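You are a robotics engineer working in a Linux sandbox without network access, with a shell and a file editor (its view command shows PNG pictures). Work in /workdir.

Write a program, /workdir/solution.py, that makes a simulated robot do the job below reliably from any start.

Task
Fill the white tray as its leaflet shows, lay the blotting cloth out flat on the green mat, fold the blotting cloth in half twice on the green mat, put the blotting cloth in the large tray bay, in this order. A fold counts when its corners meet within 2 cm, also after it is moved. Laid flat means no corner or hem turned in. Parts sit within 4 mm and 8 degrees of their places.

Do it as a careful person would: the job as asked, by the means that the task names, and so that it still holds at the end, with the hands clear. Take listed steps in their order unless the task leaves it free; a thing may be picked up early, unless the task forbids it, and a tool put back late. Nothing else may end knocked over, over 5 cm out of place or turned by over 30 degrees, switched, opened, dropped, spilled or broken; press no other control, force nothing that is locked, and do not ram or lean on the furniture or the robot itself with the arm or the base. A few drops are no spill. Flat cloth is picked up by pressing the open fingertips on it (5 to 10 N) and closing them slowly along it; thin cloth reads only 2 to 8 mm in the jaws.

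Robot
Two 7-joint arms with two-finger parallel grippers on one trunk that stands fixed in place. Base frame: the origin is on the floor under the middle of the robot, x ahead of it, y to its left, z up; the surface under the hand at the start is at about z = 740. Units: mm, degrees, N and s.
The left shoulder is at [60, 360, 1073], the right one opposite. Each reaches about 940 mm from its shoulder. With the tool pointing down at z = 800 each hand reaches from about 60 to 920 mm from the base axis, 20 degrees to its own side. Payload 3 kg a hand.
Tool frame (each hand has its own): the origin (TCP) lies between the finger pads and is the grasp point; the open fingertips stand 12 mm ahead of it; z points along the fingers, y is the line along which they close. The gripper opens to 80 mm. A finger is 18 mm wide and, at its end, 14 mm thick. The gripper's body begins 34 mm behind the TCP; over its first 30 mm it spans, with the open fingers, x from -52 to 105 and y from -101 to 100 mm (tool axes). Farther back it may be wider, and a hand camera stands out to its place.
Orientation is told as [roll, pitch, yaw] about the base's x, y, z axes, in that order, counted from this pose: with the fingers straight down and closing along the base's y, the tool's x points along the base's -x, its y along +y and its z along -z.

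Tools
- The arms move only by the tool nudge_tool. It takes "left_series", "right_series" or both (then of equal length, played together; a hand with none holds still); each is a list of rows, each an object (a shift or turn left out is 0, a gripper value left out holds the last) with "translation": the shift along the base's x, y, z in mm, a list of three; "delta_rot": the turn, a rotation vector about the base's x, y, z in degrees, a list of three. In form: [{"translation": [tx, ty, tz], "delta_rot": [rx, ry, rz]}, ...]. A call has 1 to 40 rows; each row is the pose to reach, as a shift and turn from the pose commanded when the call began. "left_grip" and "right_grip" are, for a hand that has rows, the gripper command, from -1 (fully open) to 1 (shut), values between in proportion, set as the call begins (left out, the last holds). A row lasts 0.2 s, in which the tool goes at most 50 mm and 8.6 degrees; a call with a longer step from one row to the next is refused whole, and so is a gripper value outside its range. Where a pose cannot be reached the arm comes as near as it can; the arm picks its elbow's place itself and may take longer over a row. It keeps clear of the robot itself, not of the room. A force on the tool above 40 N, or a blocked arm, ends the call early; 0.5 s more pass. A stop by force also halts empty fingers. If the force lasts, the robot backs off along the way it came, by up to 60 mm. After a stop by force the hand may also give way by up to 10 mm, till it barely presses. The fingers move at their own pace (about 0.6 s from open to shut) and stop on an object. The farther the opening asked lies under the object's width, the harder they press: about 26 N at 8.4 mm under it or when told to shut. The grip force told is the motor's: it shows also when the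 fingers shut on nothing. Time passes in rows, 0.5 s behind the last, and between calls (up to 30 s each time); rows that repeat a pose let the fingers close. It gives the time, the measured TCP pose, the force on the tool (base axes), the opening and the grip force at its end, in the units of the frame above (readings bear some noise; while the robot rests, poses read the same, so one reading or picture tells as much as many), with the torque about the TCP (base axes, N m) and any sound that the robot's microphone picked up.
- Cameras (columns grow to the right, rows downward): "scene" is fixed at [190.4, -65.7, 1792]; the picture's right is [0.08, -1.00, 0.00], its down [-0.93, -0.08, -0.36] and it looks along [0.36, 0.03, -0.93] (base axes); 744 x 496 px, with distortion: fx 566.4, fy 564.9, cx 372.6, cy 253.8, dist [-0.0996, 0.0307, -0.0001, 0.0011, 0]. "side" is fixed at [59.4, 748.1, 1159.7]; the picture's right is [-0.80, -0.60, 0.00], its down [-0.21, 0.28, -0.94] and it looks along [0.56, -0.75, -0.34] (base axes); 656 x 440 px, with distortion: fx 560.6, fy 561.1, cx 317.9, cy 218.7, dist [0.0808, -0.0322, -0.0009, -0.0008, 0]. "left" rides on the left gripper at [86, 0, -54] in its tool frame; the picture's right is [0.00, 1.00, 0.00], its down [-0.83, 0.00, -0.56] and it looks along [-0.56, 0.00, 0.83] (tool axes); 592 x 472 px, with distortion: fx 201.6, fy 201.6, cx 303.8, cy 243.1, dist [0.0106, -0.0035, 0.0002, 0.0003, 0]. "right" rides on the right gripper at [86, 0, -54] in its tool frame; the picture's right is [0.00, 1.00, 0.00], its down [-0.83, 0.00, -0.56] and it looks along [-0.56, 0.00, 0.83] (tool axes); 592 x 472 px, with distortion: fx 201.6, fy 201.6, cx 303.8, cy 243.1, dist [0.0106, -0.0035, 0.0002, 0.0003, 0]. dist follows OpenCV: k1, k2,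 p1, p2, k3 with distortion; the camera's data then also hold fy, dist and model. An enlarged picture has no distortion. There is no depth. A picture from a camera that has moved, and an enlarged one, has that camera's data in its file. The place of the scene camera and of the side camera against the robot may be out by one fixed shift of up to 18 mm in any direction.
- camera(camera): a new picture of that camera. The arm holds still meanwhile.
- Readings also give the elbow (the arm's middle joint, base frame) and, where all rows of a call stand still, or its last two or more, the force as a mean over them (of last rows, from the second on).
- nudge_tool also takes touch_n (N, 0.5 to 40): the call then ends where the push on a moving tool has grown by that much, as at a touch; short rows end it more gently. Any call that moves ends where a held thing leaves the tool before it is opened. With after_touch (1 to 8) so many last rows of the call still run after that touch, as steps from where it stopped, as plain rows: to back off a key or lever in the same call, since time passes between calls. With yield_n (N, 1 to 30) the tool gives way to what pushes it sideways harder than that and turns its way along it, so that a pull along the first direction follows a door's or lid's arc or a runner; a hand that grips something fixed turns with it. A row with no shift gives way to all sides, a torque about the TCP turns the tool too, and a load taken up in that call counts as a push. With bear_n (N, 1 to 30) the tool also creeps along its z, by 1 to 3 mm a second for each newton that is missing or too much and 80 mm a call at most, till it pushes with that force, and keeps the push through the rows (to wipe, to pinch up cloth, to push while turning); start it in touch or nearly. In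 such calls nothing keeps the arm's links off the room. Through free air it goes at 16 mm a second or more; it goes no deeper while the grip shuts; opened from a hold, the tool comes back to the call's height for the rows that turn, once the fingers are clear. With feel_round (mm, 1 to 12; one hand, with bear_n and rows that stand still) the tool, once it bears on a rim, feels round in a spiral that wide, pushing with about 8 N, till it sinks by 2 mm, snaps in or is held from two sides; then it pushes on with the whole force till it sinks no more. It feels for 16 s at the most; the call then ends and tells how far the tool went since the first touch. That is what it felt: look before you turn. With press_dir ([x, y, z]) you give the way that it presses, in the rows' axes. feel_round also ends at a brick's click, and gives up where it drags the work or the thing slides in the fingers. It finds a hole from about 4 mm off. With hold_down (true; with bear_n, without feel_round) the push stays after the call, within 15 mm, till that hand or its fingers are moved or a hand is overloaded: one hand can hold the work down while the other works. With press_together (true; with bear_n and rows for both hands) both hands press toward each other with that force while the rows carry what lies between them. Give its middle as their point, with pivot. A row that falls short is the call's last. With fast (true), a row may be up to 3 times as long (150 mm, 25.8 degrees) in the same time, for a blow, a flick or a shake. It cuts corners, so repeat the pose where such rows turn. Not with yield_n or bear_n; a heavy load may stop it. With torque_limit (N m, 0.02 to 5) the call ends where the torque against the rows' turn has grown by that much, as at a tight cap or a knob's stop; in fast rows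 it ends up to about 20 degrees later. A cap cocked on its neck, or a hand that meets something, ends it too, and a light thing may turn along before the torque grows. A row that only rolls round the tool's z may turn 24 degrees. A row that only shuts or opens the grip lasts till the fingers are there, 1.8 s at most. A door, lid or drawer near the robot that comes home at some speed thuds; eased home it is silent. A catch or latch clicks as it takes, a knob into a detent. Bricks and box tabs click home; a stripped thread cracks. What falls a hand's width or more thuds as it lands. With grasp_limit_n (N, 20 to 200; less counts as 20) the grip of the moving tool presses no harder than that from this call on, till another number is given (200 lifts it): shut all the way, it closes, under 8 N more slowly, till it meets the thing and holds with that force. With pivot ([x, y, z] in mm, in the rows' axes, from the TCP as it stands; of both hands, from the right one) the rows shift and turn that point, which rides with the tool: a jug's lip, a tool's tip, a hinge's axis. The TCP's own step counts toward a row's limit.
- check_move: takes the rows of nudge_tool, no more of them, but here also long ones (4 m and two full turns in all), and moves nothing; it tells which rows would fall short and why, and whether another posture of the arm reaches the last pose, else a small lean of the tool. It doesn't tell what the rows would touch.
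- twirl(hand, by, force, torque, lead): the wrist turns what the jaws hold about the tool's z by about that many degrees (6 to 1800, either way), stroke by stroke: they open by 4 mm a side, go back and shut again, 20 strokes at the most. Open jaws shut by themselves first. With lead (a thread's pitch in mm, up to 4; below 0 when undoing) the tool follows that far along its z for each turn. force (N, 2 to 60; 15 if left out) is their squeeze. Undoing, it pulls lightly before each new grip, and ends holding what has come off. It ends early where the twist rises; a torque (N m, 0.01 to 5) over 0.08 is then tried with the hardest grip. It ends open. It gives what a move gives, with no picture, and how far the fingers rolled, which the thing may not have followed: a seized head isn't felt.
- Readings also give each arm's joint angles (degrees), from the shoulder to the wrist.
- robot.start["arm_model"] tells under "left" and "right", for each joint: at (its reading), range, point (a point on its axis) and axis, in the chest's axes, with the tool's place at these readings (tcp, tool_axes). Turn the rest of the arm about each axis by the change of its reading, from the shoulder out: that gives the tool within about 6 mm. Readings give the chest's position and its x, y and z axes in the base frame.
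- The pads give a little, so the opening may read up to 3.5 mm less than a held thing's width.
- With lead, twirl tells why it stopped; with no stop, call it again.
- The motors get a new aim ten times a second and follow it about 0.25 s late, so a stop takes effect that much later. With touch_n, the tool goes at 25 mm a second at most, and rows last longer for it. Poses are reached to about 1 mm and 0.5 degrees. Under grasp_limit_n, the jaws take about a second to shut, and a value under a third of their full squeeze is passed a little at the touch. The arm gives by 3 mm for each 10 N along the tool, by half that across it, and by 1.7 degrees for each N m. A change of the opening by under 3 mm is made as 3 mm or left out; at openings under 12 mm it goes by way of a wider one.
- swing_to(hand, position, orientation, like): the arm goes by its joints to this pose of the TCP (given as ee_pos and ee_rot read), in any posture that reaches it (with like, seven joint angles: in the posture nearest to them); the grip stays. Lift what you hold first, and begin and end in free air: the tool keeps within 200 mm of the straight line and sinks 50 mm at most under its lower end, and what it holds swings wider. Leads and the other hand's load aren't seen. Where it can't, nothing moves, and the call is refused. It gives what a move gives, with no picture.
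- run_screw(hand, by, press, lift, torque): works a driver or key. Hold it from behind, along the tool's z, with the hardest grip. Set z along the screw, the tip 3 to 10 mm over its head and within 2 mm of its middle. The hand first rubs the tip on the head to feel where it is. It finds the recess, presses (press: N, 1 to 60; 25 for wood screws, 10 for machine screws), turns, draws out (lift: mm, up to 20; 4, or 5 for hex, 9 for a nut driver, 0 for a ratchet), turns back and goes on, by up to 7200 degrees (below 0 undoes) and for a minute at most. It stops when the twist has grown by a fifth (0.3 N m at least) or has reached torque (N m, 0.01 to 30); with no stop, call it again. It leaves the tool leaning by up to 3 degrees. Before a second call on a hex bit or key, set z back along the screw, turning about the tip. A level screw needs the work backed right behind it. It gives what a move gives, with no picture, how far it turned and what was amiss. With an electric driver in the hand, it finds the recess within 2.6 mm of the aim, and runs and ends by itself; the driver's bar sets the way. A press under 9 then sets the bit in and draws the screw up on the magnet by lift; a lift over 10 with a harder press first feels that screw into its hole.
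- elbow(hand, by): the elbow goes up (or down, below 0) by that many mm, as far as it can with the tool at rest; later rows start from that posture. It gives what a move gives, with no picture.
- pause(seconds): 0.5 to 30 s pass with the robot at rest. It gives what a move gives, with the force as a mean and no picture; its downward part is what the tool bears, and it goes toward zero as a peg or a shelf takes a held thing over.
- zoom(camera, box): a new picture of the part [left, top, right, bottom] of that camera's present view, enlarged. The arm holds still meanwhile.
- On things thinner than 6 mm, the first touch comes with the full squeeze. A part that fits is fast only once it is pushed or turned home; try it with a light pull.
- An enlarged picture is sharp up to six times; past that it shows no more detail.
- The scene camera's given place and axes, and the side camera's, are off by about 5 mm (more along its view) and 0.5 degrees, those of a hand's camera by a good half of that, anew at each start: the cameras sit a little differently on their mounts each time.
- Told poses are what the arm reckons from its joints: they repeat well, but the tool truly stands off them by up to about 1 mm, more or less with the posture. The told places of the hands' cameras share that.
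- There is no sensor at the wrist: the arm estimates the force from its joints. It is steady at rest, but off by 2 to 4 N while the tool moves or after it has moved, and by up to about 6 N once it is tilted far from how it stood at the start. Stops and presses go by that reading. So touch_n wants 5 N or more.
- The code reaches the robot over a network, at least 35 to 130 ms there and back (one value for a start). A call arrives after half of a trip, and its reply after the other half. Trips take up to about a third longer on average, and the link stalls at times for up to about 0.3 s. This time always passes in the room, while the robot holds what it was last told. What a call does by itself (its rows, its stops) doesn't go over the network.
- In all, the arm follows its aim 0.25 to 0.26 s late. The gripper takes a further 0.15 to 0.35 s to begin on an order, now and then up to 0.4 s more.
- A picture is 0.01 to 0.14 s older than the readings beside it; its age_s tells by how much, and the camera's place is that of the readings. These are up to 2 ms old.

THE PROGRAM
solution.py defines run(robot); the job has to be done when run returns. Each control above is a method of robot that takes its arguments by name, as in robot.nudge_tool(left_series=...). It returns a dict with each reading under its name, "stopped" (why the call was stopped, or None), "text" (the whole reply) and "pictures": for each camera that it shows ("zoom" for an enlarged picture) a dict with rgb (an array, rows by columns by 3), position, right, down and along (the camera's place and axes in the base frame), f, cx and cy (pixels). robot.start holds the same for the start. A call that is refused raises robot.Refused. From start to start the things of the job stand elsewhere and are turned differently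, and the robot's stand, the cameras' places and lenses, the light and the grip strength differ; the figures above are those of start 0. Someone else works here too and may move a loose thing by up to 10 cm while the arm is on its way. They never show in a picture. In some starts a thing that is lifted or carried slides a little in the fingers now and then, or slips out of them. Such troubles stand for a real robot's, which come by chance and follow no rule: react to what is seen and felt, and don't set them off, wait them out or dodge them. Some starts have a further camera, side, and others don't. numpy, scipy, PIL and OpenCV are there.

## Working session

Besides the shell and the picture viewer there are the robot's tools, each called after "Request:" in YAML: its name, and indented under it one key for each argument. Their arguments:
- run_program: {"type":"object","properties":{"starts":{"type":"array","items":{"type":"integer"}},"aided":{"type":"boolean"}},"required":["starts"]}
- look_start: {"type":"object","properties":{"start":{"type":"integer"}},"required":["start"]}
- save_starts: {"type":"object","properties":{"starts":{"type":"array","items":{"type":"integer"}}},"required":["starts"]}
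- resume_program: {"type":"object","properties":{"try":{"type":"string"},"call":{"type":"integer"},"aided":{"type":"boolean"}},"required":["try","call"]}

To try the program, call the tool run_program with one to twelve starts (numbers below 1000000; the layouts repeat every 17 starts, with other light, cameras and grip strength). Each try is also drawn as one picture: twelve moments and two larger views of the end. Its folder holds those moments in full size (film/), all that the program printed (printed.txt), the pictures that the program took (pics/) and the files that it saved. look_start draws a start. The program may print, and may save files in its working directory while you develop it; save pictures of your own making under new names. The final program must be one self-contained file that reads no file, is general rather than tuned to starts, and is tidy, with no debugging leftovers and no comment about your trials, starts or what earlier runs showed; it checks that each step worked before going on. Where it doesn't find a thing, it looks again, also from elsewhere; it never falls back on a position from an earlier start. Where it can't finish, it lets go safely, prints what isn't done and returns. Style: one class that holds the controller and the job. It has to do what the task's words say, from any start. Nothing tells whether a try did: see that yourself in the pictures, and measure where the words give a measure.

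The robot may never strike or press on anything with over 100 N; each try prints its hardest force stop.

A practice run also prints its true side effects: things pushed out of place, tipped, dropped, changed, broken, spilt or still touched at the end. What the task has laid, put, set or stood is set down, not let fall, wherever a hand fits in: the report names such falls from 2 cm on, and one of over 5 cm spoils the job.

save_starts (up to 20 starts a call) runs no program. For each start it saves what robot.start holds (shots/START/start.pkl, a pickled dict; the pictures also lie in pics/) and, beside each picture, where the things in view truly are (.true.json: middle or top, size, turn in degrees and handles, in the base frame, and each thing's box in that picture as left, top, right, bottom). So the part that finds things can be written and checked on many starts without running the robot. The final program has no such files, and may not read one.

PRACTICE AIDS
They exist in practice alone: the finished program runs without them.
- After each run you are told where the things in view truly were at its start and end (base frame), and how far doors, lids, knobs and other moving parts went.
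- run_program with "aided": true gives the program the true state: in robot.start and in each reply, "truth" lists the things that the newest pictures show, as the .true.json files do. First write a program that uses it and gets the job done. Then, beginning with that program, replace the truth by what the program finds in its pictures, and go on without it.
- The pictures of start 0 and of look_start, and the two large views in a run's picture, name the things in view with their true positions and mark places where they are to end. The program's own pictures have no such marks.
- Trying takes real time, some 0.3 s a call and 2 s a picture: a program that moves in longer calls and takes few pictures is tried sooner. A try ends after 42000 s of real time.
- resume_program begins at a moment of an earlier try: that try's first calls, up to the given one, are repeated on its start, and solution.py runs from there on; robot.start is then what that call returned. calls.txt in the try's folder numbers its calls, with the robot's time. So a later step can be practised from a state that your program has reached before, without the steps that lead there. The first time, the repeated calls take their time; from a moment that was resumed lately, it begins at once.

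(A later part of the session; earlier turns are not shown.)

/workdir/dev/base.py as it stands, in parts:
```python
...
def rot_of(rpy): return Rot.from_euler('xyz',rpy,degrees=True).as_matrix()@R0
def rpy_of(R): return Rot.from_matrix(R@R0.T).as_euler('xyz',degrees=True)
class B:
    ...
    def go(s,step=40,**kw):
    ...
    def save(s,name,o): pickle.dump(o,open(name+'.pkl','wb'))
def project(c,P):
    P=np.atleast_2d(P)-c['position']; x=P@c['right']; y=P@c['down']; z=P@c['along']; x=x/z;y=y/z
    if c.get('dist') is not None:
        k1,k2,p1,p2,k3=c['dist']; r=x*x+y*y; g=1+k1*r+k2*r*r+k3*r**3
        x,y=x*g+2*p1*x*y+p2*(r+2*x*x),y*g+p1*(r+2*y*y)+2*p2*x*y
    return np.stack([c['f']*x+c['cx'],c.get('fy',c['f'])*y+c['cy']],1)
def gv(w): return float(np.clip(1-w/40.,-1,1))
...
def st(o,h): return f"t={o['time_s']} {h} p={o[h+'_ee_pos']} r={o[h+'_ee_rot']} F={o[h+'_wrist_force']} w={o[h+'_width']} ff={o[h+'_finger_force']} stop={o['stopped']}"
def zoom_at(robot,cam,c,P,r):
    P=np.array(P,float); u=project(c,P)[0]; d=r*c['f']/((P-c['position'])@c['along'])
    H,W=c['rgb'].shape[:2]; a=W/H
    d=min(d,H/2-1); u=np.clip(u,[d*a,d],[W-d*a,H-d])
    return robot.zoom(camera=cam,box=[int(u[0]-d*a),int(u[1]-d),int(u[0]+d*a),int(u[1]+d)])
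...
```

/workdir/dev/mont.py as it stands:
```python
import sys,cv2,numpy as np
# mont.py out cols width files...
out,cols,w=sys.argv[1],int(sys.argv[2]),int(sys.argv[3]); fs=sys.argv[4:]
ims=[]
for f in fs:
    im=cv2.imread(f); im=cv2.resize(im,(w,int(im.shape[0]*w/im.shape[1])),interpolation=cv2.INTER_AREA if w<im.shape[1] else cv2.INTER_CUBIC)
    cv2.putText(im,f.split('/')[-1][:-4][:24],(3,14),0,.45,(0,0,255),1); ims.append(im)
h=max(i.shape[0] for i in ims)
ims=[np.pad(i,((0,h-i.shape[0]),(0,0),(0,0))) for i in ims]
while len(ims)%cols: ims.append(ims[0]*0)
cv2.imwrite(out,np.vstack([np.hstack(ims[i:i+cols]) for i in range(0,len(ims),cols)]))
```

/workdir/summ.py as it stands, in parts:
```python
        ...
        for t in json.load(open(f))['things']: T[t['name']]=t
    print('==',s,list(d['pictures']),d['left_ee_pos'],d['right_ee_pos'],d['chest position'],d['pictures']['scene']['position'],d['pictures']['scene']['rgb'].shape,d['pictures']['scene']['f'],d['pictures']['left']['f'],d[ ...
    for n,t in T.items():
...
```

Request:
run_program:
  starts: [1,2,3,5,6,7,8,9,10,13,15,16]
  aided: true

```text
start 1: the program ran to its end; ended at 32 s after 26 calls; force stops 0; side effects: none; picture: runs/005_start1/film.png
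truly, at the start (base frame, mm): build-up tray middle [572.0, -49.0, 752.0], turned -157.0 degrees; welled mixing plate middle [748.0, 207.0, 747.0], turned -87.0 degrees; rinsing cup middle [746.0, 304.0, 765.0], turned 85.0 degrees; build-up brush middle [816.0, 158.0, 744.0], turned 83.0 degrees; blotting cloth middle [567.0, 256.0, 742.0], its own corners [[418.0, 282.0, 741.0], [450.0, 156.0, 741.0], [707.0, 168.0, 741.0], [656.0, 193.0, 752.0]], 60% lying open; green mat top [605.0, -305.0, 740.0], turned -90.0 degrees; large tray bay top [593.0, -99.0, 744.0], turned -157.0 degrees; premolar section middle [850.0, -153.0, 762.0], turned -90.0 degrees; premolar die middle [850.0, -194.0, 760.0], turned -90.0 degrees; incisor section middle [851.0, -236.0, 763.0], turned -90.0 degrees; molar die middle [850.0, -278.0, 760.0], turned -90.0 degrees; double molar section middle [895.0, -152.0, 762.0], turned -90.0 degrees; canine die middle [895.0, -194.0, 760.0], turned -90.0 degrees; single molar section middle [895.0, -236.0, 762.0], turned -90.0 degrees; wooden brush rest middle [781.0, 74.0, 752.0], turned -101.0 degrees; die rack middle [895.0, -215.0, 753.0], turned -90.0 degrees
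truly, at the end (base frame, mm): build-up tray middle [572.0, -49.0, 752.0], turned -157.0 degrees; welled mixing plate middle [748.0, 207.0, 747.0], turned -87.0 degrees; rinsing cup middle [746.0, 304.0, 765.0], turned 85.0 degrees; build-up brush middle [816.0, 158.0, 744.0], turned 83.0 degrees; blotting cloth middle [567.0, 256.0, 742.0], its own corners [[418.0, 282.0, 741.0], [450.0, 156.0, 741.0], [707.0, 168.0, 741.0], [656.0, 193.0, 752.0]], 60% lying open; green mat top [605.0, -305.0, 740.0], turned -90.0 degrees; large tray bay top [593.0, -99.0, 744.0], turned -157.0 degrees; premolar die middle [850.0, -194.0, 760.0], turned -90.0 degrees; incisor section middle [851.0, -236.0, 763.0], turned -90.0 degrees; premolar section middle [850.0, -153.0, 762.0], turned -90.0 degrees; molar die middle [850.0, -278.0, 760.0], turned -90.0 degrees; canine die middle [895.0, -194.0, 760.0], turned -90.0 degrees; single molar section middle [895.0, -236.0, 762.0], turned -90.0 degrees; double molar section middle [895.0, -152.0, 762.0], turned -90.0 degrees; canine section middle [895.0, -278.0, 763.0], turned -90.0 degrees; die rack middle [895.0, -215.0, 753.0], turned -90.0 degrees

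start 2: the program ran to its end; ended at 31 s after 26 calls; force stops 0; side effects: none; picture: runs/005_start2/film.png
truly, at the start (base frame, mm): build-up tray middle [582.0, -47.0, 752.0], turned 15.0 degrees; welled mixing plate middle [757.0, 234.0, 747.0], turned -91.0 degrees; rinsing cup middle [817.0, 324.0, 765.0], turned -179.0 degrees; build-up brush middle [823.0, 192.0, 744.0], turned -97.0 degrees; blotting cloth middle [572.0, 246.0, 742.0], its own corners [[426.0, 283.0, 741.0], [448.0, 156.0, 741.0], [705.0, 148.0, 741.0], [656.0, 177.0, 752.0]], 59% lying open; green mat top [605.0, -305.0, 740.0], turned -90.0 degrees; large tray bay top [568.0, 5.0, 744.0], turned 15.0 degrees; incisor section middle [851.0, -236.0, 763.0], turned -90.0 degrees; premolar die middle [850.0, -194.0, 760.0], turned -90.0 degrees; molar die middle [850.0, -278.0, 760.0], turned -90.0 degrees; premolar section middle [850.0, -153.0, 762.0], turned -90.0 degrees; single molar section middle [895.0, -236.0, 762.0], turned -90.0 degrees; canine die middle [895.0, -194.0, 760.0], turned -90.0 degrees; canine section middle [895.0, -278.0, 763.0], turned -90.0 degrees; double molar section middle [895.0, -152.0, 762.0], turned -90.0 degrees; die rack middle [895.0, -215.0, 753.0], turned -90.0 degrees
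truly, at the end (base frame, mm): build-up tray middle [582.0, -47.0, 752.0], turned 15.0 degrees; welled mixing plate middle [757.0, 234.0, 747.0], turned -91.0 degrees; rinsing cup middle [817.0, 324.0, 765.0], turned -179.0 degrees; build-up brush middle [823.0, 192.0, 744.0], turned -97.0 degrees; blotting cloth middle [572.0, 246.0, 742.0], its own corners [[426.0, 283.0, 741.0], [448.0, 156.0, 741.0], [705.0, 148.0, 741.0], [656.0, 177.0, 752.0]], 59% lying open; green mat top [605.0, -305.0, 740.0], turned -90.0 degrees; large tray bay top [568.0, 5.0, 744.0], turned 15.0 degrees; premolar die middle [850.0, -194.0, 760.0], turned -90.0 degrees; incisor section middle [851.0, -236.0, 763.0], turned -90.0 degrees; premolar section middle [850.0, -153.0, 762.0], turned -90.0 degrees; molar die middle [850.0, -278.0, 760.0], turned -90.0 degrees; canine die middle [895.0, -194.0, 760.0], turned -90.0 degrees; single molar section middle [895.0, -236.0, 762.0], turned -90.0 degrees; double molar section middle [895.0, -152.0, 762.0], turned -90.0 degrees; canine section middle [895.0, -278.0, 763.0], turned -90.0 degrees; die rack middle [895.0, -215.0, 753.0], turned -90.0 degrees

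start 3: the program ran to its end; ended at 30 s after 26 calls; force stops 0; side effects: none; picture: runs/005_start3/film.png
truly, at the start (base frame, mm): build-up tray middle [418.0, -139.0, 752.0], turned 174.0 degrees; welled mixing plate middle [666.0, 179.0, 747.0], turned 90.0 degrees; rinsing cup middle [685.0, 291.0, 765.0], turned 95.0 degrees; build-up brush middle [669.0, 133.0, 759.0], turned 117.0 degrees; blotting cloth middle [404.0, 193.0, 743.0], its own corners [[260.0, 232.0, 741.0], [279.0, 105.0, 741.0], [535.0, 93.0, 741.0], [487.0, 123.0, 752.0]], 59% lying open; green mat top [455.0, -355.0, 740.0], turned -90.0 degrees; large tray bay top [413.0, -193.0, 744.0], turned 174.0 degrees; wooden brush rest middle [645.0, -23.0, 752.0], turned -90.0 degrees; premolar section middle [700.0, -203.0, 762.0], turned -90.0 degrees; premolar die middle [700.0, -244.0, 760.0], turned -90.0 degrees; incisor section middle [701.0, -286.0, 763.0], turned -90.0 degrees; molar die middle [700.0, -328.0, 760.0], turned -90.0 degrees; double molar section middle [745.0, -202.0, 762.0], turned -90.0 degrees; canine die middle [745.0, -244.0, 760.0], turned -90.0 degrees; single molar section middle [745.0, -286.0, 762.0], turned -90.0 degrees; build-up tray leaflet middle [865.0, 75.0, 873.0], turned -96.0 degrees
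truly, at the end (base frame, mm): build-up tray middle [418.0, -139.0, 752.0], turned 174.0 degrees; welled mixing plate middle [666.0, 179.0, 747.0], turned 90.0 degrees; rinsing cup middle [685.0, 291.0, 765.0], turned 95.0 degrees; build-up brush middle [669.0, 133.0, 759.0], turned 117.0 degrees; blotting cloth middle [404.0, 193.0, 743.0], its own corners [[260.0, 232.0, 741.0], [279.0, 105.0, 741.0], [535.0, 93.0, 741.0], [487.0, 123.0, 752.0]], 59% lying open; green mat top [455.0, -355.0, 740.0], turned -90.0 degrees; large tray bay top [413.0, -193.0, 744.0], turned 174.0 degrees; premolar die middle [700.0, -244.0, 760.0], turned -90.0 degrees; incisor section middle [701.0, -286.0, 763.0], turned -90.0 degrees; premolar section middle [700.0, -203.0, 762.0], turned -90.0 degrees; molar die middle [700.0, -328.0, 760.0], turned -90.0 degrees; canine die middle [745.0, -244.0, 760.0], turned -90.0 degrees; single molar section middle [745.0, -286.0, 762.0], turned -90.0 degrees; double molar section middle [745.0, -202.0, 762.0], turned -90.0 degrees; canine section middle [745.0, -328.0, 763.0], turned -90.0 degrees; die rack middle [745.0, -265.0, 753.0], turned -90.0 degrees
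truly, parts that move: door lever turns from 0 (shut) to 40 (open) degrees: -0 at the start, -0 to -0 on the way, -0 at the end

start 5: the program ran to its end; ended at 32 s after 26 calls; force stops 0; side effects: none; picture: runs/005_start5/film.png
truly, at the start (base frame, mm): build-up tray middle [523.0, -11.0, 752.0], turned 85.0 degrees; welled mixing plate middle [746.0, 240.0, 747.0], turned -90.0 degrees; rinsing cup middle [715.0, 365.0, 765.0], turned -61.0 degrees; build-up brush middle [758.0, 158.0, 753.0], turned -81.0 degrees; blotting cloth middle [522.0, 296.0, 742.0], its own corners [[376.0, 333.0, 741.0], [398.0, 206.0, 741.0], [655.0, 198.0, 741.0], [606.0, 227.0, 752.0]], 59% lying open; green mat top [555.0, -255.0, 740.0], turned -90.0 degrees; large tray bay top [470.0, -6.0, 744.0], turned 85.0 degrees; premolar section middle [800.0, -103.0, 762.0], turned -90.0 degrees; premolar die middle [800.0, -144.0, 760.0], turned -90.0 degrees; build-up tray leaflet middle [894.0, 176.0, 873.0], turned -88.0 degrees; wooden brush rest middle [745.0, 77.0, 752.0], turned -90.0 degrees; incisor section middle [801.0, -186.0, 763.0], turned -90.0 degrees; molar die middle [800.0, -228.0, 760.0], turned -90.0 degrees; double molar section middle [845.0, -102.0, 762.0], turned -90.0 degrees; canine die middle [845.0, -144.0, 760.0], turned -90.0 degrees; single molar section middle [845.0, -186.0, 762.0], turned -90.0 degrees
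truly, at the end (base frame, mm): build-up tray middle [523.0, -11.0, 752.0], turned 85.0 degrees; welled mixing plate middle [746.0, 240.0, 747.0], turned -90.0 degrees; rinsing cup middle [715.0, 365.0, 765.0], turned -61.0 degrees; build-up brush middle [758.0, 158.0, 753.0], turned -81.0 degrees; blotting cloth middle [522.0, 296.0, 742.0], its own corners [[376.0, 333.0, 741.0], [398.0, 206.0, 741.0], [655.0, 198.0, 741.0], [606.0, 227.0, 752.0]], 59% lying open; green mat top [555.0, -255.0, 740.0], turned -90.0 degrees; large tray bay top [470.0, -6.0, 744.0], turned 85.0 degrees; premolar die middle [800.0, -144.0, 760.0], turned -90.0 degrees; incisor section middle [801.0, -186.0, 763.0], turned -90.0 degrees; premolar section middle [800.0, -103.0, 762.0], turned -90.0 degrees; molar die middle [800.0, -228.0, 760.0], turned -90.0 degrees; canine die middle [845.0, -144.0, 760.0], turned -90.0 degrees; single molar section middle [845.0, -186.0, 762.0], turned -90.0 degrees; double molar section middle [845.0, -102.0, 762.0], turned -90.0 degrees; canine section middle [845.0, -228.0, 763.0], turned -90.0 degrees; die rack middle [845.0, -165.0, 753.0], turned -90.0 degrees

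start 6: the program ran to its end; ended at 32 s after 26 calls; force stops 0; side effects: none; picture: runs/005_start6/film.png
truly, at the start (base frame, mm): build-up tray middle [590.0, 57.0, 752.0], turned -89.0 degrees; welled mixing plate middle [766.0, 308.0, 747.0], turned 26.0 degrees; rinsing cup middle [797.0, 404.0, 765.0], turned 142.0 degrees; build-up brush middle [841.0, 77.0, 744.0], turned 104.0 degrees; blotting cloth middle [576.0, 355.0, 743.0], its own corners [[433.0, 399.0, 741.0], [448.0, 271.0, 741.0], [704.0, 251.0, 741.0], [657.0, 282.0, 752.0]], 60% lying open; green mat top [605.0, -205.0, 740.0], turned -90.0 degrees; large tray bay top [644.0, 58.0, 744.0], turned -89.0 degrees; incisor section middle [851.0, -136.0, 763.0], turned -90.0 degrees; molar die middle [850.0, -178.0, 760.0], turned -90.0 degrees; premolar die middle [850.0, -94.0, 760.0], turned -90.0 degrees; premolar section middle [850.0, -52.0, 762.0], turned -90.0 degrees; single molar section middle [895.0, -136.0, 762.0], turned -90.0 degrees; canine section middle [895.0, -178.0, 763.0], turned -90.0 degrees; canine die middle [895.0, -94.0, 760.0], turned -90.0 degrees; die rack middle [895.0, -115.0, 753.0], turned -90.0 degrees; double molar section middle [895.0, -52.0, 762.0], turned -90.0 degrees
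truly, at the end (base frame, mm): build-up tray middle [590.0, 57.0, 752.0], turned -89.0 degrees; welled mixing plate middle [766.0, 308.0, 747.0], turned 26.0 degrees; rinsing cup middle [797.0, 404.0, 765.0], turned 142.0 degrees; build-up brush middle [841.0, 77.0, 744.0], turned 104.0 degrees; blotting cloth middle [576.0, 355.0, 743.0], its own corners [[433.0, 399.0, 741.0], [448.0, 271.0, 741.0], [704.0, 251.0, 741.0], [657.0, 282.0, 752.0]], 60% lying open; green mat top [605.0, -205.0, 740.0], turned -90.0 degrees; large tray bay top [644.0, 58.0, 744.0], turned -89.0 degrees; premolar die middle [850.0, -94.0, 760.0], turned -90.0 degrees; incisor section middle [851.0, -136.0, 763.0], turned -90.0 degrees; premolar section middle [850.0, -52.0, 762.0], turned -90.0 degrees; molar die middle [850.0, -178.0, 760.0], turned -90.0 degrees; canine die middle [895.0, -94.0, 760.0], turned -90.0 degrees; wooden brush rest middle [797.0, 80.0, 752.0], turned -76.0 degrees; single molar section middle [895.0, -136.0, 762.0], turned -90.0 degrees; double molar section middle [895.0, -52.0, 762.0], turned -90.0 degrees; canine section middle [895.0, -178.0, 763.0], turned -90.0 degrees

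start 7: the program ran to its end; ended at 32 s after 26 calls; force stops 0; side effects: none; picture: runs/005_start7/film.png
truly, at the start (base frame, mm): build-up tray middle [591.0, -134.0, 752.0], turned -156.0 degrees; welled mixing plate middle [820.0, 153.0, 747.0], turned 34.0 degrees; rinsing cup middle [709.0, 309.0, 765.0], turned 28.0 degrees; build-up brush middle [838.0, -40.0, 763.0], turned -116.0 degrees; blotting cloth middle [555.0, 192.0, 743.0], its own corners [[409.0, 230.0, 741.0], [431.0, 101.0, 741.0], [688.0, 95.0, 741.0], [638.0, 123.0, 753.0]], 59% lying open; green mat top [605.0, -355.0, 740.0], turned -90.0 degrees; large tray bay top [614.0, -183.0, 744.0], turned -156.0 degrees; premolar die middle [850.0, -244.0, 760.0], turned -90.0 degrees; premolar section middle [850.0, -203.0, 762.0], turned -90.0 degrees; incisor section middle [851.0, -286.0, 763.0], turned -90.0 degrees; molar die middle [850.0, -328.0, 760.0], turned -90.0 degrees; canine die middle [895.0, -244.0, 760.0], turned -90.0 degrees; double molar section middle [895.0, -202.0, 762.0], turned -90.0 degrees; single molar section middle [895.0, -286.0, 762.0], turned -90.0 degrees; die rack middle [895.0, -265.0, 753.0], turned -90.0 degrees; canine section middle [895.0, -328.0, 763.0], turned -90.0 degrees
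truly, at the end (base frame, mm): build-up tray middle [591.0, -134.0, 752.0], turned -156.0 degrees; welled mixing plate middle [820.0, 153.0, 747.0], turned 34.0 degrees; rinsing cup middle [709.0, 309.0, 765.0], turned 28.0 degrees; build-up brush middle [838.0, -40.0, 763.0], turned -116.0 degrees; blotting cloth middle [555.0, 192.0, 743.0], its own corners [[409.0, 230.0, 741.0], [431.0, 101.0, 741.0], [688.0, 95.0, 741.0], [638.0, 123.0, 753.0]], 59% lying open; green mat top [605.0, -355.0, 740.0], turned -90.0 degrees; large tray bay top [614.0, -183.0, 744.0], turned -156.0 degrees; premolar die middle [850.0, -244.0, 760.0], turned -90.0 degrees; incisor section middle [851.0, -286.0, 763.0], turned -90.0 degrees; premolar section middle [850.0, -203.0, 762.0], turned -90.0 degrees; molar die middle [850.0, -328.0, 760.0], turned -90.0 degrees; canine die middle [895.0, -244.0, 760.0], turned -90.0 degrees; single molar section middle [895.0, -286.0, 762.0], turned -90.0 degrees; double molar section middle [895.0, -202.0, 762.0], turned -90.0 degrees; canine section middle [895.0, -328.0, 763.0], turned -90.0 degrees; die rack middle [895.0, -265.0, 753.0], turned -90.0 degrees

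start 8: the program ran to its end; ended at 31 s after 26 calls; force stops 0; side effects: none; picture: runs/005_start8/film.png
truly, at the start (base frame, mm): build-up tray middle [520.0, 41.0, 752.0], turned -91.0 degrees; welled mixing plate middle [721.0, 221.0, 747.0], turned -92.0 degrees; rinsing cup middle [765.0, 334.0, 765.0], turned -135.0 degrees; build-up brush middle [799.0, 104.0, 760.0], turned -86.0 degrees; blotting cloth middle [500.0, 298.0, 742.0], its own corners [[354.0, 331.0, 741.0], [378.0, 204.0, 741.0], [635.0, 204.0, 741.0], [586.0, 232.0, 752.0]], 60% lying open; green mat top [555.0, -255.0, 740.0], turned -90.0 degrees; large tray bay top [574.0, 40.0, 744.0], turned -91.0 degrees; incisor section middle [801.0, -186.0, 763.0], turned -90.0 degrees; premolar die middle [800.0, -144.0, 760.0], turned -90.0 degrees; molar die middle [800.0, -228.0, 760.0], turned -90.0 degrees; premolar section middle [800.0, -103.0, 762.0], turned -90.0 degrees; single molar section middle [845.0, -186.0, 762.0], turned -90.0 degrees; canine die middle [845.0, -144.0, 760.0], turned -90.0 degrees; canine section middle [845.0, -228.0, 763.0], turned -90.0 degrees; double molar section middle [845.0, -102.0, 762.0], turned -90.0 degrees; die rack middle [845.0, -165.0, 753.0], turned -90.0 degrees
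truly, at the end (base frame, mm): build-up tray middle [520.0, 41.0, 752.0], turned -91.0 degrees; welled mixing plate middle [721.0, 221.0, 747.0], turned -92.0 degrees; rinsing cup middle [765.0, 334.0, 765.0], turned -135.0 degrees; build-up brush middle [799.0, 104.0, 760.0], turned -86.0 degrees; blotting cloth middle [500.0, 298.0, 742.0], its own corners [[354.0, 331.0, 741.0], [378.0, 204.0, 741.0], [635.0, 204.0, 741.0], [586.0, 232.0, 752.0]], 60% lying open; green mat top [555.0, -255.0, 740.0], turned -90.0 degrees; large tray bay top [574.0, 40.0, 744.0], turned -91.0 degrees; premolar die middle [800.0, -144.0, 760.0], turned -90.0 degrees; incisor section middle [801.0, -186.0, 763.0], turned -90.0 degrees; premolar section middle [800.0, -103.0, 762.0], turned -90.0 degrees; molar die middle [800.0, -228.0, 760.0], turned -90.0 degrees; canine die middle [845.0, -144.0, 760.0], turned -90.0 degrees; single molar section middle [845.0, -186.0, 762.0], turned -90.0 degrees; double molar section middle [845.0, -102.0, 762.0], turned -90.0 degrees; canine section middle [845.0, -228.0, 763.0], turned -90.0 degrees; die rack middle [845.0, -165.0, 753.0], turned -90.0 degrees

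start 9: the program ran to its end; ended at 34 s after 26 calls; force stops 0; side effects: none; picture: runs/005_start9/film.png
truly, at the start (base frame, mm): build-up tray middle [577.0, -73.0, 752.0], turned -14.0 degrees; welled mixing plate middle [812.0, 237.0, 747.0], turned -107.0 degrees; rinsing cup middle [778.0, 344.0, 765.0], turned -141.0 degrees; build-up brush middle [847.0, 148.0, 744.0], turned 91.0 degrees; blotting cloth middle [562.0, 254.0, 742.0], its own corners [[421.0, 309.0, 741.0], [428.0, 179.0, 741.0], [682.0, 142.0, 741.0], [638.0, 176.0, 752.0]], 59% lying open; green mat top [605.0, -305.0, 740.0], turned -90.0 degrees; large tray bay top [591.0, -20.0, 744.0], turned -14.0 degrees; premolar section middle [850.0, -153.0, 762.0], turned -90.0 degrees; premolar die middle [850.0, -194.0, 760.0], turned -90.0 degrees; incisor section middle [851.0, -236.0, 763.0], turned -90.0 degrees; molar die middle [850.0, -278.0, 760.0], turned -90.0 degrees; wooden brush rest middle [795.0, 27.0, 752.0], turned -90.0 degrees; double molar section middle [895.0, -152.0, 762.0], turned -90.0 degrees; canine die middle [895.0, -194.0, 760.0], turned -90.0 degrees; single molar section middle [895.0, -236.0, 762.0], turned -90.0 degrees; die rack middle [895.0, -215.0, 753.0], turned -90.0 degrees
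truly, at the end (base frame, mm): build-up tray middle [577.0, -73.0, 752.0], turned -14.0 degrees; welled mixing plate middle [812.0, 237.0, 747.0], turned -107.0 degrees; rinsing cup middle [778.0, 344.0, 765.0], turned -141.0 degrees; build-up brush middle [847.0, 148.0, 744.0], turned 91.0 degrees; blotting cloth middle [562.0, 254.0, 742.0], its own corners [[421.0, 309.0, 741.0], [428.0, 179.0, 741.0], [682.0, 142.0, 741.0], [638.0, 176.0, 752.0]], 59% lying open; green mat top [605.0, -305.0, 740.0], turned -90.0 degrees; large tray bay top [591.0, -20.0, 744.0], turned -14.0 degrees; premolar die middle [850.0, -194.0, 760.0], turned -90.0 degrees; incisor section middle [851.0, -236.0, 763.0], turned -90.0 degrees; premolar section middle [850.0, -153.0, 762.0], turned -90.0 degrees; molar die middle [850.0, -278.0, 760.0], turned -90.0 degrees; canine die middle [895.0, -194.0, 760.0], turned -90.0 degrees; single molar section middle [895.0, -236.0, 762.0], turned -90.0 degrees; double molar section middle [895.0, -152.0, 762.0], turned -90.0 degrees; canine section middle [895.0, -278.0, 763.0], turned -90.0 degrees; die rack middle [895.0, -215.0, 753.0], turned -90.0 degrees

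start 10: the program ran to its end; ended at 28 s after 26 calls; force stops 0; side effects: none; picture: runs/005_start10/film.png
truly, at the start (base frame, mm): build-up tray middle [529.0, -44.0, 752.0], turned 89.0 degrees; welled mixing plate middle [750.0, 101.0, 747.0], turned -105.0 degrees; rinsing cup middle [703.0, 217.0, 765.0], turned 73.0 degrees; build-up brush middle [779.0, 215.0, 744.0], turned 101.0 degrees; blotting cloth middle [522.0, 196.0, 742.0], its own corners [[376.0, 233.0, 741.0], [398.0, 106.0, 741.0], [655.0, 98.0, 741.0], [606.0, 127.0, 752.0]], 59% lying open; green mat top [555.0, -355.0, 740.0], turned -90.0 degrees; large tray bay top [475.0, -43.0, 744.0], turned 89.0 degrees; premolar section middle [800.0, -203.0, 762.0], turned -90.0 degrees; premolar die middle [800.0, -244.0, 760.0], turned -90.0 degrees; wooden brush rest middle [745.0, -23.0, 752.0], turned -90.0 degrees; incisor section middle [801.0, -286.0, 763.0], turned -90.0 degrees; molar die middle [800.0, -328.0, 760.0], turned -90.0 degrees
truly, at the end (base frame, mm): build-up tray middle [529.0, -44.0, 752.0], turned 89.0 degrees; welled mixing plate middle [750.0, 101.0, 747.0], turned -105.0 degrees; rinsing cup middle [703.0, 217.0, 765.0], turned 73.0 degrees; build-up brush middle [779.0, 215.0, 744.0], turned 101.0 degrees; blotting cloth middle [522.0, 196.0, 742.0], its own corners [[376.0, 233.0, 741.0], [398.0, 106.0, 741.0], [655.0, 98.0, 741.0], [606.0, 127.0, 752.0]], 59% lying open; green mat top [555.0, -355.0, 740.0], turned -90.0 degrees; large tray bay top [475.0, -43.0, 744.0], turned 89.0 degrees; premolar die middle [800.0, -244.0, 760.0], turned -90.0 degrees; incisor section middle [801.0, -286.0, 763.0], turned -90.0 degrees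; premolar section middle [800.0, -203.0, 762.0], turned -90.0 degrees; molar die middle [800.0, -328.0, 760.0], turned -90.0 degrees; canine die middle [845.0, -244.0, 760.0], turned -90.0 degrees; single molar section middle [845.0, -286.0, 762.0], turned -90.0 degrees; double molar section middle [845.0, -202.0, 762.0], turned -90.0 degrees; canine section middle [845.0, -328.0, 763.0], turned -90.0 degrees; die rack middle [845.0, -265.0, 753.0], turned -90.0 degrees

start 13: the program ran to its end; ended at 28 s after 26 calls; force stops 0; side effects: none; picture: runs/005_start13/film.png
truly, at the start (base frame, mm): build-up tray middle [472.0, 48.0, 752.0], turned 28.0 degrees; welled mixing plate middle [705.0, 303.0, 747.0], turned -78.0 degrees; rinsing cup middle [669.0, 415.0, 765.0], turned -75.0 degrees; build-up brush middle [733.0, 176.0, 744.0], turned 84.0 degrees; blotting cloth middle [481.0, 355.0, 742.0], its own corners [[337.0, 399.0, 741.0], [354.0, 270.0, 741.0], [610.0, 251.0, 741.0], [562.0, 282.0, 752.0]], 60% lying open; green mat top [505.0, -205.0, 740.0], turned -90.0 degrees; large tray bay top [447.0, 95.0, 744.0], turned 28.0 degrees; wooden brush rest middle [695.0, 127.0, 752.0], turned -90.0 degrees; build-up tray leaflet middle [870.0, 233.0, 873.0], turned -91.0 degrees
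truly, at the end (base frame, mm): build-up tray middle [472.0, 48.0, 752.0], turned 28.0 degrees; welled mixing plate middle [705.0, 303.0, 747.0], turned -78.0 degrees; rinsing cup middle [669.0, 415.0, 765.0], turned -75.0 degrees; build-up brush middle [733.0, 176.0, 744.0], turned 84.0 degrees; blotting cloth middle [481.0, 355.0, 742.0], its own corners [[337.0, 399.0, 741.0], [354.0, 270.0, 741.0], [610.0, 251.0, 741.0], [562.0, 282.0, 752.0]], 60% lying open; green mat top [505.0, -205.0, 740.0], turned -90.0 degrees; large tray bay top [447.0, 95.0, 744.0], turned 28.0 degrees; premolar die middle [750.0, -94.0, 760.0], turned -90.0 degrees; incisor section middle [751.0, -136.0, 763.0], turned -90.0 degrees; premolar section middle [750.0, -52.0, 762.0], turned -90.0 degrees; molar die middle [750.0, -178.0, 760.0], turned -90.0 degrees; canine die middle [795.0, -94.0, 760.0], turned -90.0 degrees; single molar section middle [795.0, -136.0, 762.0], turned -90.0 degrees; double molar section middle [795.0, -52.0, 762.0], turned -90.0 degrees; canine section middle [795.0, -178.0, 763.0], turned -90.0 degrees; die rack middle [795.0, -115.0, 753.0], turned -90.0 degrees

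start 15: the program ran to its end; ended at 29 s after 26 calls; force stops 0; side effects: none; picture: runs/005_start15/film.png
truly, at the start (base frame, mm): build-up tray middle [574.0, -115.0, 752.0], turned 2.0 degrees; welled mixing plate middle [762.0, 104.0, 753.0], turned 171.0 degrees; rinsing cup middle [727.0, 219.0, 765.0], turned -79.0 degrees; build-up brush middle [784.0, 53.0, 745.0], turned 76.0 degrees; blotting cloth middle [504.0, 161.0, 743.0], its own corners [[359.0, 203.0, 741.0], [377.0, 74.0, 741.0], [633.0, 59.0, 741.0], [585.0, 90.0, 753.0]], 60% lying open; green mat top [555.0, -405.0, 740.0], turned -90.0 degrees; large tray bay top [572.0, -61.0, 744.0], turned 2.0 degrees; premolar die middle [800.0, -294.0, 760.0], turned -90.0 degrees; incisor section middle [801.0, -336.0, 763.0], turned -90.0 degrees; premolar section middle [800.0, -252.0, 762.0], turned -90.0 degrees; molar die middle [800.0, -378.0, 760.0], turned -90.0 degrees; single molar section middle [845.0, -336.0, 762.0], turned -90.0 degrees; canine die middle [845.0, -294.0, 760.0], turned -90.0 degrees; double molar section middle [845.0, -252.0, 762.0], turned -90.0 degrees; canine section middle [845.0, -378.0, 763.0], turned -90.0 degrees; wooden brush rest middle [739.0, -85.0, 752.0], turned -95.0 degrees
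truly, at the end (base frame, mm): build-up tray middle [574.0, -115.0, 752.0], turned 2.0 degrees; welled mixing plate middle [762.0, 104.0, 753.0], turned 171.0 degrees; rinsing cup middle [727.0, 219.0, 765.0], turned -79.0 degrees; build-up brush middle [784.0, 53.0, 745.0], turned 76.0 degrees; blotting cloth middle [504.0, 161.0, 743.0], its own corners [[359.0, 203.0, 741.0], [377.0, 74.0, 741.0], [633.0, 59.0, 741.0], [585.0, 90.0, 753.0]], 60% lying open; green mat top [555.0, -405.0, 740.0], turned -90.0 degrees; large tray bay top [572.0, -61.0, 744.0], turned 2.0 degrees; premolar die middle [800.0, -294.0, 760.0], turned -90.0 degrees; incisor section middle [801.0, -336.0, 763.0], turned -90.0 degrees; premolar section middle [800.0, -252.0, 762.0], turned -90.0 degrees; molar die middle [800.0, -378.0, 760.0], turned -90.0 degrees; canine die middle [845.0, -294.0, 760.0], turned -90.0 degrees; single molar section middle [845.0, -336.0, 762.0], turned -90.0 degrees; double molar section middle [845.0, -252.0, 762.0], turned -90.0 degrees; canine section middle [845.0, -378.0, 763.0], turned -90.0 degrees; die rack middle [845.0, -315.0, 753.0], turned -90.0 degrees

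start 16: the program ran to its end; ended at 31 s after 26 calls; force stops 0; side effects: none; picture: runs/005_start16/film.png
truly, at the start (base frame, mm): build-up tray middle [527.0, 12.0, 752.0], turned 91.0 degrees; welled mixing plate middle [750.0, 255.0, 747.0], turned 7.0 degrees; rinsing cup middle [780.0, 422.0, 765.0], turned 87.0 degrees; build-up brush middle [783.0, 64.0, 744.0], turned 66.0 degrees; blotting cloth middle [536.0, 361.0, 742.0], its own corners [[390.0, 400.0, 741.0], [411.0, 271.0, 741.0], [668.0, 263.0, 741.0], [619.0, 292.0, 752.0]], 60% lying open; green mat top [555.0, -205.0, 740.0], turned -90.0 degrees; large tray bay top [473.0, 11.0, 744.0], turned 91.0 degrees; premolar section middle [800.0, -52.0, 762.0], turned -90.0 degrees; premolar die middle [800.0, -94.0, 760.0], turned -90.0 degrees; incisor section middle [801.0, -136.0, 763.0], turned -90.0 degrees; molar die middle [800.0, -178.0, 760.0], turned -90.0 degrees; double molar section middle [845.0, -52.0, 762.0], turned -90.0 degrees; canine die middle [845.0, -94.0, 760.0], turned -90.0 degrees; single molar section middle [845.0, -136.0, 762.0], turned -90.0 degrees; wooden brush rest middle [764.0, 129.0, 752.0], turned -97.0 degrees; die rack middle [845.0, -115.0, 753.0], turned -90.0 degrees
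truly, at the end (base frame, mm): build-up tray middle [527.0, 12.0, 752.0], turned 91.0 degrees; welled mixing plate middle [750.0, 255.0, 747.0], turned 7.0 degrees; rinsing cup middle [780.0, 422.0, 765.0], turned 87.0 degrees; build-up brush middle [783.0, 64.0, 744.0], turned 66.0 degrees; blotting cloth middle [536.0, 361.0, 742.0], its own corners [[390.0, 400.0, 741.0], [411.0, 271.0, 741.0], [668.0, 263.0, 741.0], [619.0, 292.0, 752.0]], 60% lying open; green mat top [555.0, -205.0, 740.0], turned -90.0 degrees; large tray bay top [473.0, 11.0, 744.0], turned 91.0 degrees; premolar die middle [800.0, -94.0, 760.0], turned -90.0 degrees; incisor section middle [801.0, -136.0, 763.0], turned -90.0 degrees; premolar section middle [800.0, -52.0, 762.0], turned -90.0 degrees; molar die middle [800.0, -178.0, 760.0], turned -90.0 degrees; canine die middle [845.0, -94.0, 760.0], turned -90.0 degrees; single molar section middle [845.0, -136.0, 762.0], turned -90.0 degrees; double molar section middle [845.0, -52.0, 762.0], turned -90.0 degrees; canine section middle [845.0, -178.0, 763.0], turned -90.0 degrees; die rack middle [845.0, -115.0, 753.0], turned -90.0 degrees
```

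```bash
cd /workdir
python3 - <<'E'
import pickle,glob,cv2,numpy as np,sys
sys.path.insert(0,'dev')
from base import *
ims=[]
for s in [1,2,3,5,6,7,8,9,10,13,15,16]:
    D=pickle.load(open(f'runs/005_start{s}/survey.pkl','rb'))
    T={}
    for v in D.values():
        for t in v['truth'] or []: T[t['name']]=t
    L=T.get('build-up tray leaflet'); b=T['build-up brush']; r=T.get('wooden brush rest')
    print(s,L and (L['centre'],L['yaw']),b['centre'],b['yaw'],r and (r['centre'][:2],r['yaw']))
    if L:
        a=np.radians(L['yaw']+90); n=np.array([np.cos(a),np.sin(a)]); d=lambda p:round(float((np.array(L['centre'][:2])-p[:2])@n-96.5))
        ya=np.radians(b['yaw']); e=np.array([np.cos(ya),np.sin(ya),0])*85
        print('    dist to foot: brush',d(b['centre']),'ends',d(b['centre']+e),d(b['centre']-e),'plate',d(T['welled mixing plate']['centre']),'cup',d(T['rinsing cup']['centre']))
    c=D['z_back']['pic']
    P0=np.array(T['welled mixing plate']['centre'])
    # ortho view
    x0=b['centre'][0]+90; y0=T['rinsing cup']['centre'][1]+60
    X,Y=np.meshgrid(x0-np.arange(230),y0-np.arange(530),indexing='ij')
    uv=project(c,np.stack([X.ravel(),Y.ravel(),np.full(X.size,745)],1)).reshape(230,530,2).astype('f4')
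    im=cv2.remap(c['rgb'],uv[...,0],uv[...,1],cv2.INTER_LINEAR)[:,:,::-1].copy(); cv2.putText(im,str(s),(5,20),0,.7,(0,0,255),2); ims.append(im)
cv2.imwrite('/tmp/a.png',np.vstack([np.hstack(ims[i:i+3]) for i in range(0,12,3)]))
E
```

```text
1 ([950.0, 124.0, 873.0], -90.0) [816.0, 158.0, 744.0] 83.0 ([781.0, 74.0], -101.0)
    dist to foot: brush 38 ends 27 48 plate 106 cup 108
2 ([969.0, 139.0, 873.0], -92.0) [823.0, 192.0, 744.0] -97.0 ([795.0, 27.0], -90.0)
    dist to foot: brush 51 ends 59 44 plate 119 cup 62
3 ([865.0, 75.0, 873.0], -96.0) [669.0, 133.0, 759.0] 117.0 ([645.0, -23.0], -90.0)
    dist to foot: brush 104 ends 151 58 plate 112 cup 105
5 ([894.0, 176.0, 873.0], -88.0) [758.0, 158.0, 753.0] -81.0 ([745.0, 77.0], -90.0)
    dist to foot: brush 40 ends 30 50 plate 49 cup 76
6 ([959.0, 230.0, 873.0], -90.0) [841.0, 77.0, 744.0] 104.0 ([797.0, 80.0], -76.0)
    dist to foot: brush 22 ends 42 1 plate 96 cup 66
7 ([1010.0, 70.0, 873.0], -87.0) [838.0, -40.0, 763.0] -116.0 ([844.0, -29.0], -116.0)
    dist to foot: brush 81 ends 122 40 plate 89 cup 192
8 ([953.0, 193.0, 873.0], -90.0) [799.0, 104.0, 760.0] -86.0 ([801.0, 37.0], -90.0)
    dist to foot: brush 58 ends 52 63 plate 136 cup 92
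9 ([988.0, 137.0, 873.0], -94.0) [847.0, 148.0, 744.0] 91.0 ([795.0, 27.0], -90.0)
    dist to foot: brush 45 ends 52 38 plate 86 cup 127
10 ([916.0, 66.0, 873.0], -90.0) [779.0, 215.0, 744.0] 101.0 ([745.0, -23.0], -90.0)
    dist to foot: brush 40 ends 57 24 plate 70 cup 116
13 ([870.0, 233.0, 873.0], -91.0) [733.0, 176.0, 744.0] 84.0 ([695.0, 127.0], -90.0)
    dist to foot: brush 39 ends 32 47 plate 70 cup 108
15 ([928.0, 29.0, 873.0], -88.0) [784.0, 53.0, 745.0] 76.0 ([739.0, -85.0], -95.0)
    dist to foot: brush 47 ends 23 70 plate 67 cup 98
16 ([928.0, 222.0, 873.0], -88.0) [783.0, 64.0, 744.0] 66.0 ([764.0, 129.0], -97.0)
    dist to foot: brush 54 ends 17 91 plate 80 cup 44
```

View /tmp/a.png

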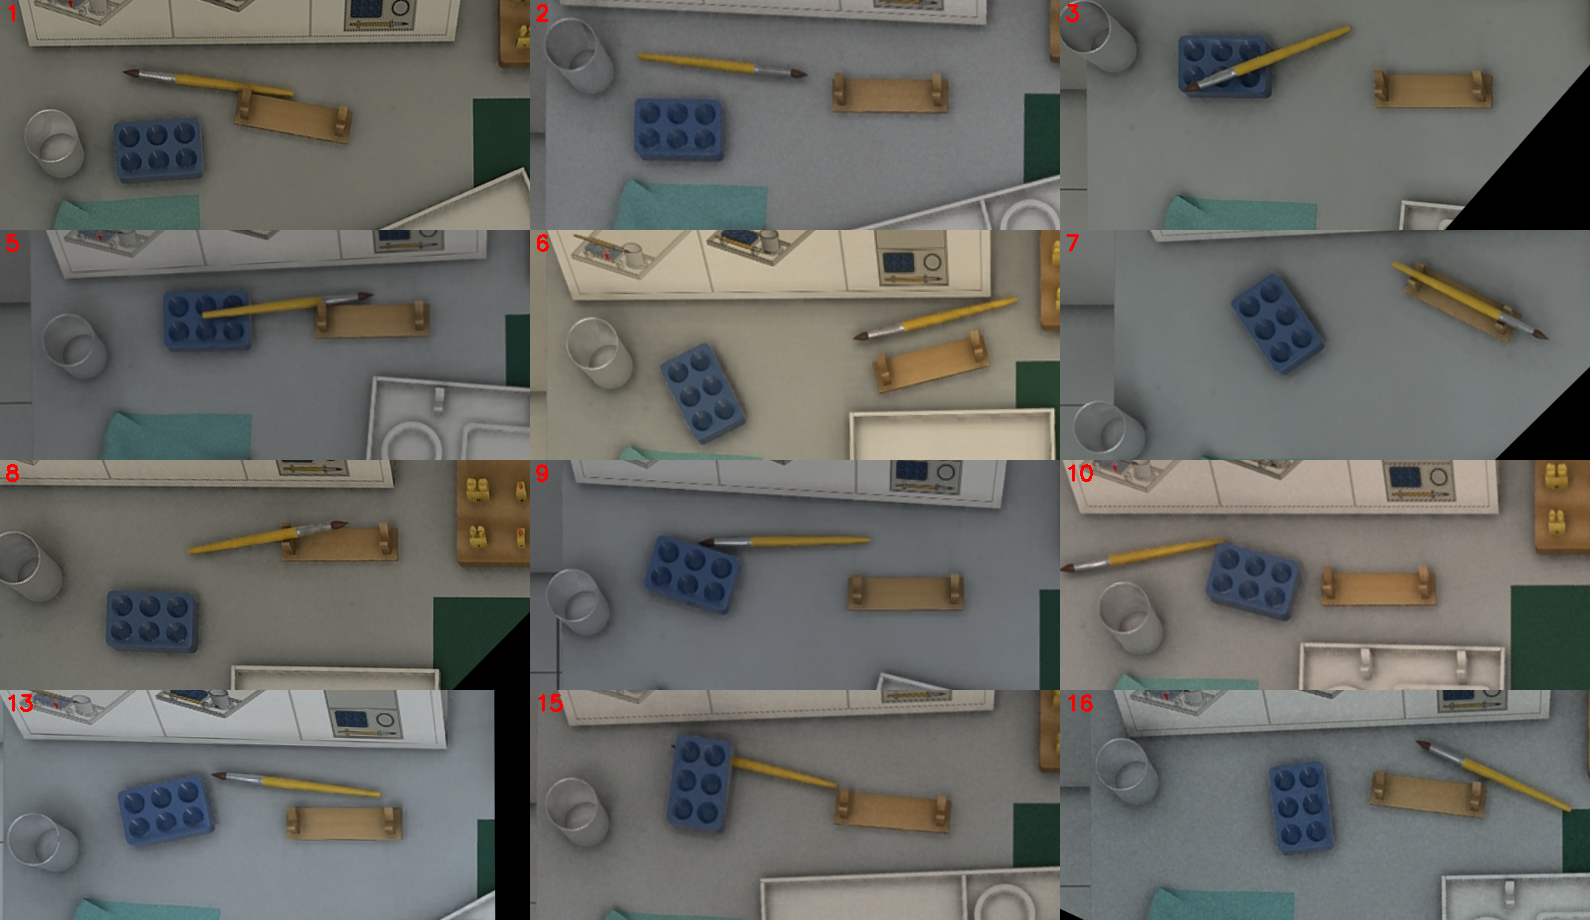

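```bash
cd /workdir; cat dev/base.py > solution.py; cat >> solution.py <<'E'
def run(robot):
    b=B(robot); D={}
    c=robot.start['pictures']['side']
    def keep(n,o):
        D[n]=dict(pic=list(o['pictures'].values())[0],state={k:v for k,v in b.last.items() if k not in('pictures','truth','text')}); return o
    p=c['position']+c['along']*620+[0,0,20]
    v=p-c['position']; v/=np.linalg.norm(v)
    y=np.cross([0,0,1.],v); y/=np.linalg.norm(y); x=-v; z=np.cross(x,y)
    R=np.stack([x,y,z],1); print(p,rpy_of(R))
    b.go(left=(p,rpy_of(R)),right=([280,-660,1080],[0,0,0]),left_grip=gv(20))
    keep('front',zoom_at(robot,'side',c,p-z*50,130)); keep('frontf',zoom_at(robot,'side',c,p-z*12,42))
    R2=R@Rot.from_euler('z',90,degrees=True).as_matrix()
    b.go(left=(p,rpy_of(R2))); print(st(b.last,'left'))
    keep('side',zoom_at(robot,'side',c,p-z*50,130)); keep('sidef',zoom_at(robot,'side',c,p-z*12,42))
    R2=R@Rot.from_euler('z',45,degrees=True).as_matrix()
    b.go(left=(p,rpy_of(R2)),left_grip=-1); print(st(b.last,'left'))
    keep('obl',zoom_at(robot,'side',c,p-z*50,130)); keep('oblf',zoom_at(robot,'side',c,p-z*12,42))
    b.save('grip',D)
E
```

```text
(no output)
```

Request:
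run_program:
  starts: [0]

```text
start 0: the program ran to its end; ended at 10 s after 9 calls; force stops 0; side effects: none; picture: runs/006_start0/film.png
truly, at the start (base frame, mm): build-up tray middle [523.0, 42.0, 752.0], turned 110.0 degrees; welled mixing plate middle [729.0, 245.0, 747.0], turned 1.0 degrees; rinsing cup middle [709.0, 353.0, 765.0], turned -118.0 degrees; build-up brush middle [740.0, 14.0, 763.0], turned -89.0 degrees; blotting cloth middle [522.0, 296.0, 742.0], its own corners [[376.0, 333.0, 741.0], [398.0, 206.0, 741.0], [655.0, 198.0, 741.0], [606.0, 227.0, 752.0]], 59% lying open; green mat top [555.0, -255.0, 740.0], turned -90.0 degrees; large tray bay top [472.0, 24.0, 744.0], turned 110.0 degrees; premolar section middle [800.0, -103.0, 762.0], turned -90.0 degrees; premolar die middle [800.0, -144.0, 760.0], turned -90.0 degrees; wooden brush rest middle [739.0, 27.0, 752.0], turned -89.0 degrees; incisor section middle [801.0, -186.0, 763.0], turned -90.0 degrees; molar die middle [800.0, -228.0, 760.0], turned -90.0 degrees; double molar section middle [845.0, -102.0, 762.0], turned -90.0 degrees; canine die middle [845.0, -144.0, 760.0], turned -90.0 degrees; single molar section middle [845.0, -186.0, 762.0], turned -90.0 degrees
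truly, at the end (base frame, mm): build-up tray middle [523.0, 42.0, 752.0], turned 110.0 degrees; welled mixing plate middle [729.0, 245.0, 747.0], turned 1.0 degrees; rinsing cup middle [709.0, 353.0, 765.0], turned -118.0 degrees; build-up brush middle [740.0, 14.0, 763.0], turned -89.0 degrees; blotting cloth middle [522.0, 296.0, 742.0], its own corners [[376.0, 333.0, 741.0], [398.0, 206.0, 741.0], [655.0, 198.0, 741.0], [606.0, 227.0, 752.0]], 59% lying open; green mat top [555.0, -255.0, 740.0], turned -90.0 degrees; large tray bay top [472.0, 24.0, 744.0], turned 110.0 degrees
[406.538 280.806 966.42 ] [ 3.18055468e-15  1.83674782e+01 -5.33925053e+01]
t=7.4 left p=[406.5, 280.7, 966.1] r=[-18.3, -0.2, -143.4] F=[1.0, -1.0, -2.4] w=19.8 ff=0.1 stop=None
t=9.4 left p=[406.4, 281.0, 965.6] r=[-13.1, 13.0, -99.8] F=[0.1, -0.2, -1.6] w=80.2 ff=0.0 stop=None
```

```bash
cd /workdir; python3 - <<'E'
import pickle,glob,cv2,numpy as np,sys
sys.path.insert(0,'dev')
from base import *
D=pickle.load(open(sorted(glob.glob('runs/*_start0/grip.pkl'))[-1],'rb'))
ims=[]
for n,ax,half,z0,z1,sc,g in [('front',1,130,-160,20,3,20),('side',0,130,-160,20,3,20),('frontf',1,43.34,-42,18,9,5),('sidef',0,43.34,-42,18,9,5)]:
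    c=D[n]['pic']; s=D[n]['state']; p=np.array(s['left_ee_pos']); R=rot_of(s['left_ee_rot'])
    U,V=np.meshgrid(np.arange(780)/sc-half,np.arange(540)/sc+z0)
    P=p+U.reshape(-1,1)*R[:,ax]+V.reshape(-1,1)*R[:,2]
    uv=project(c,P).reshape(540,780,2).astype('f4')
    im=cv2.remap(c['rgb'],uv[...,0],uv[...,1],cv2.INTER_LINEAR)[:,:,::-1].copy(); im=cv2.convertScaleAbs(im,alpha=1.3)
    ov=im.copy()
    for u in range(-120,121,g):
        x=int((u+half)*sc); cv2.line(ov,(x,0),(x,540),(0,0,255),1); cv2.putText(im,str(u),(x+1,535),0,.35,(255,0,0),1)
    for v in range(-160,21,g):
        y=int((v-z0)*sc); cv2.line(ov,(0,y),(780,y),(0,0,255),1); cv2.putText(im,str(v),(1,y-2),0,.35,(255,0,0),1)
    ims.append(cv2.addWeighted(im,.8,ov,.2,0)); print(s['left_width'])
cv2.imwrite('/tmp/a.png',np.vstack([np.hstack(ims[:2]),np.hstack(ims[2:])]))
E
```

```text
19.8
19.8
19.8
19.8
```

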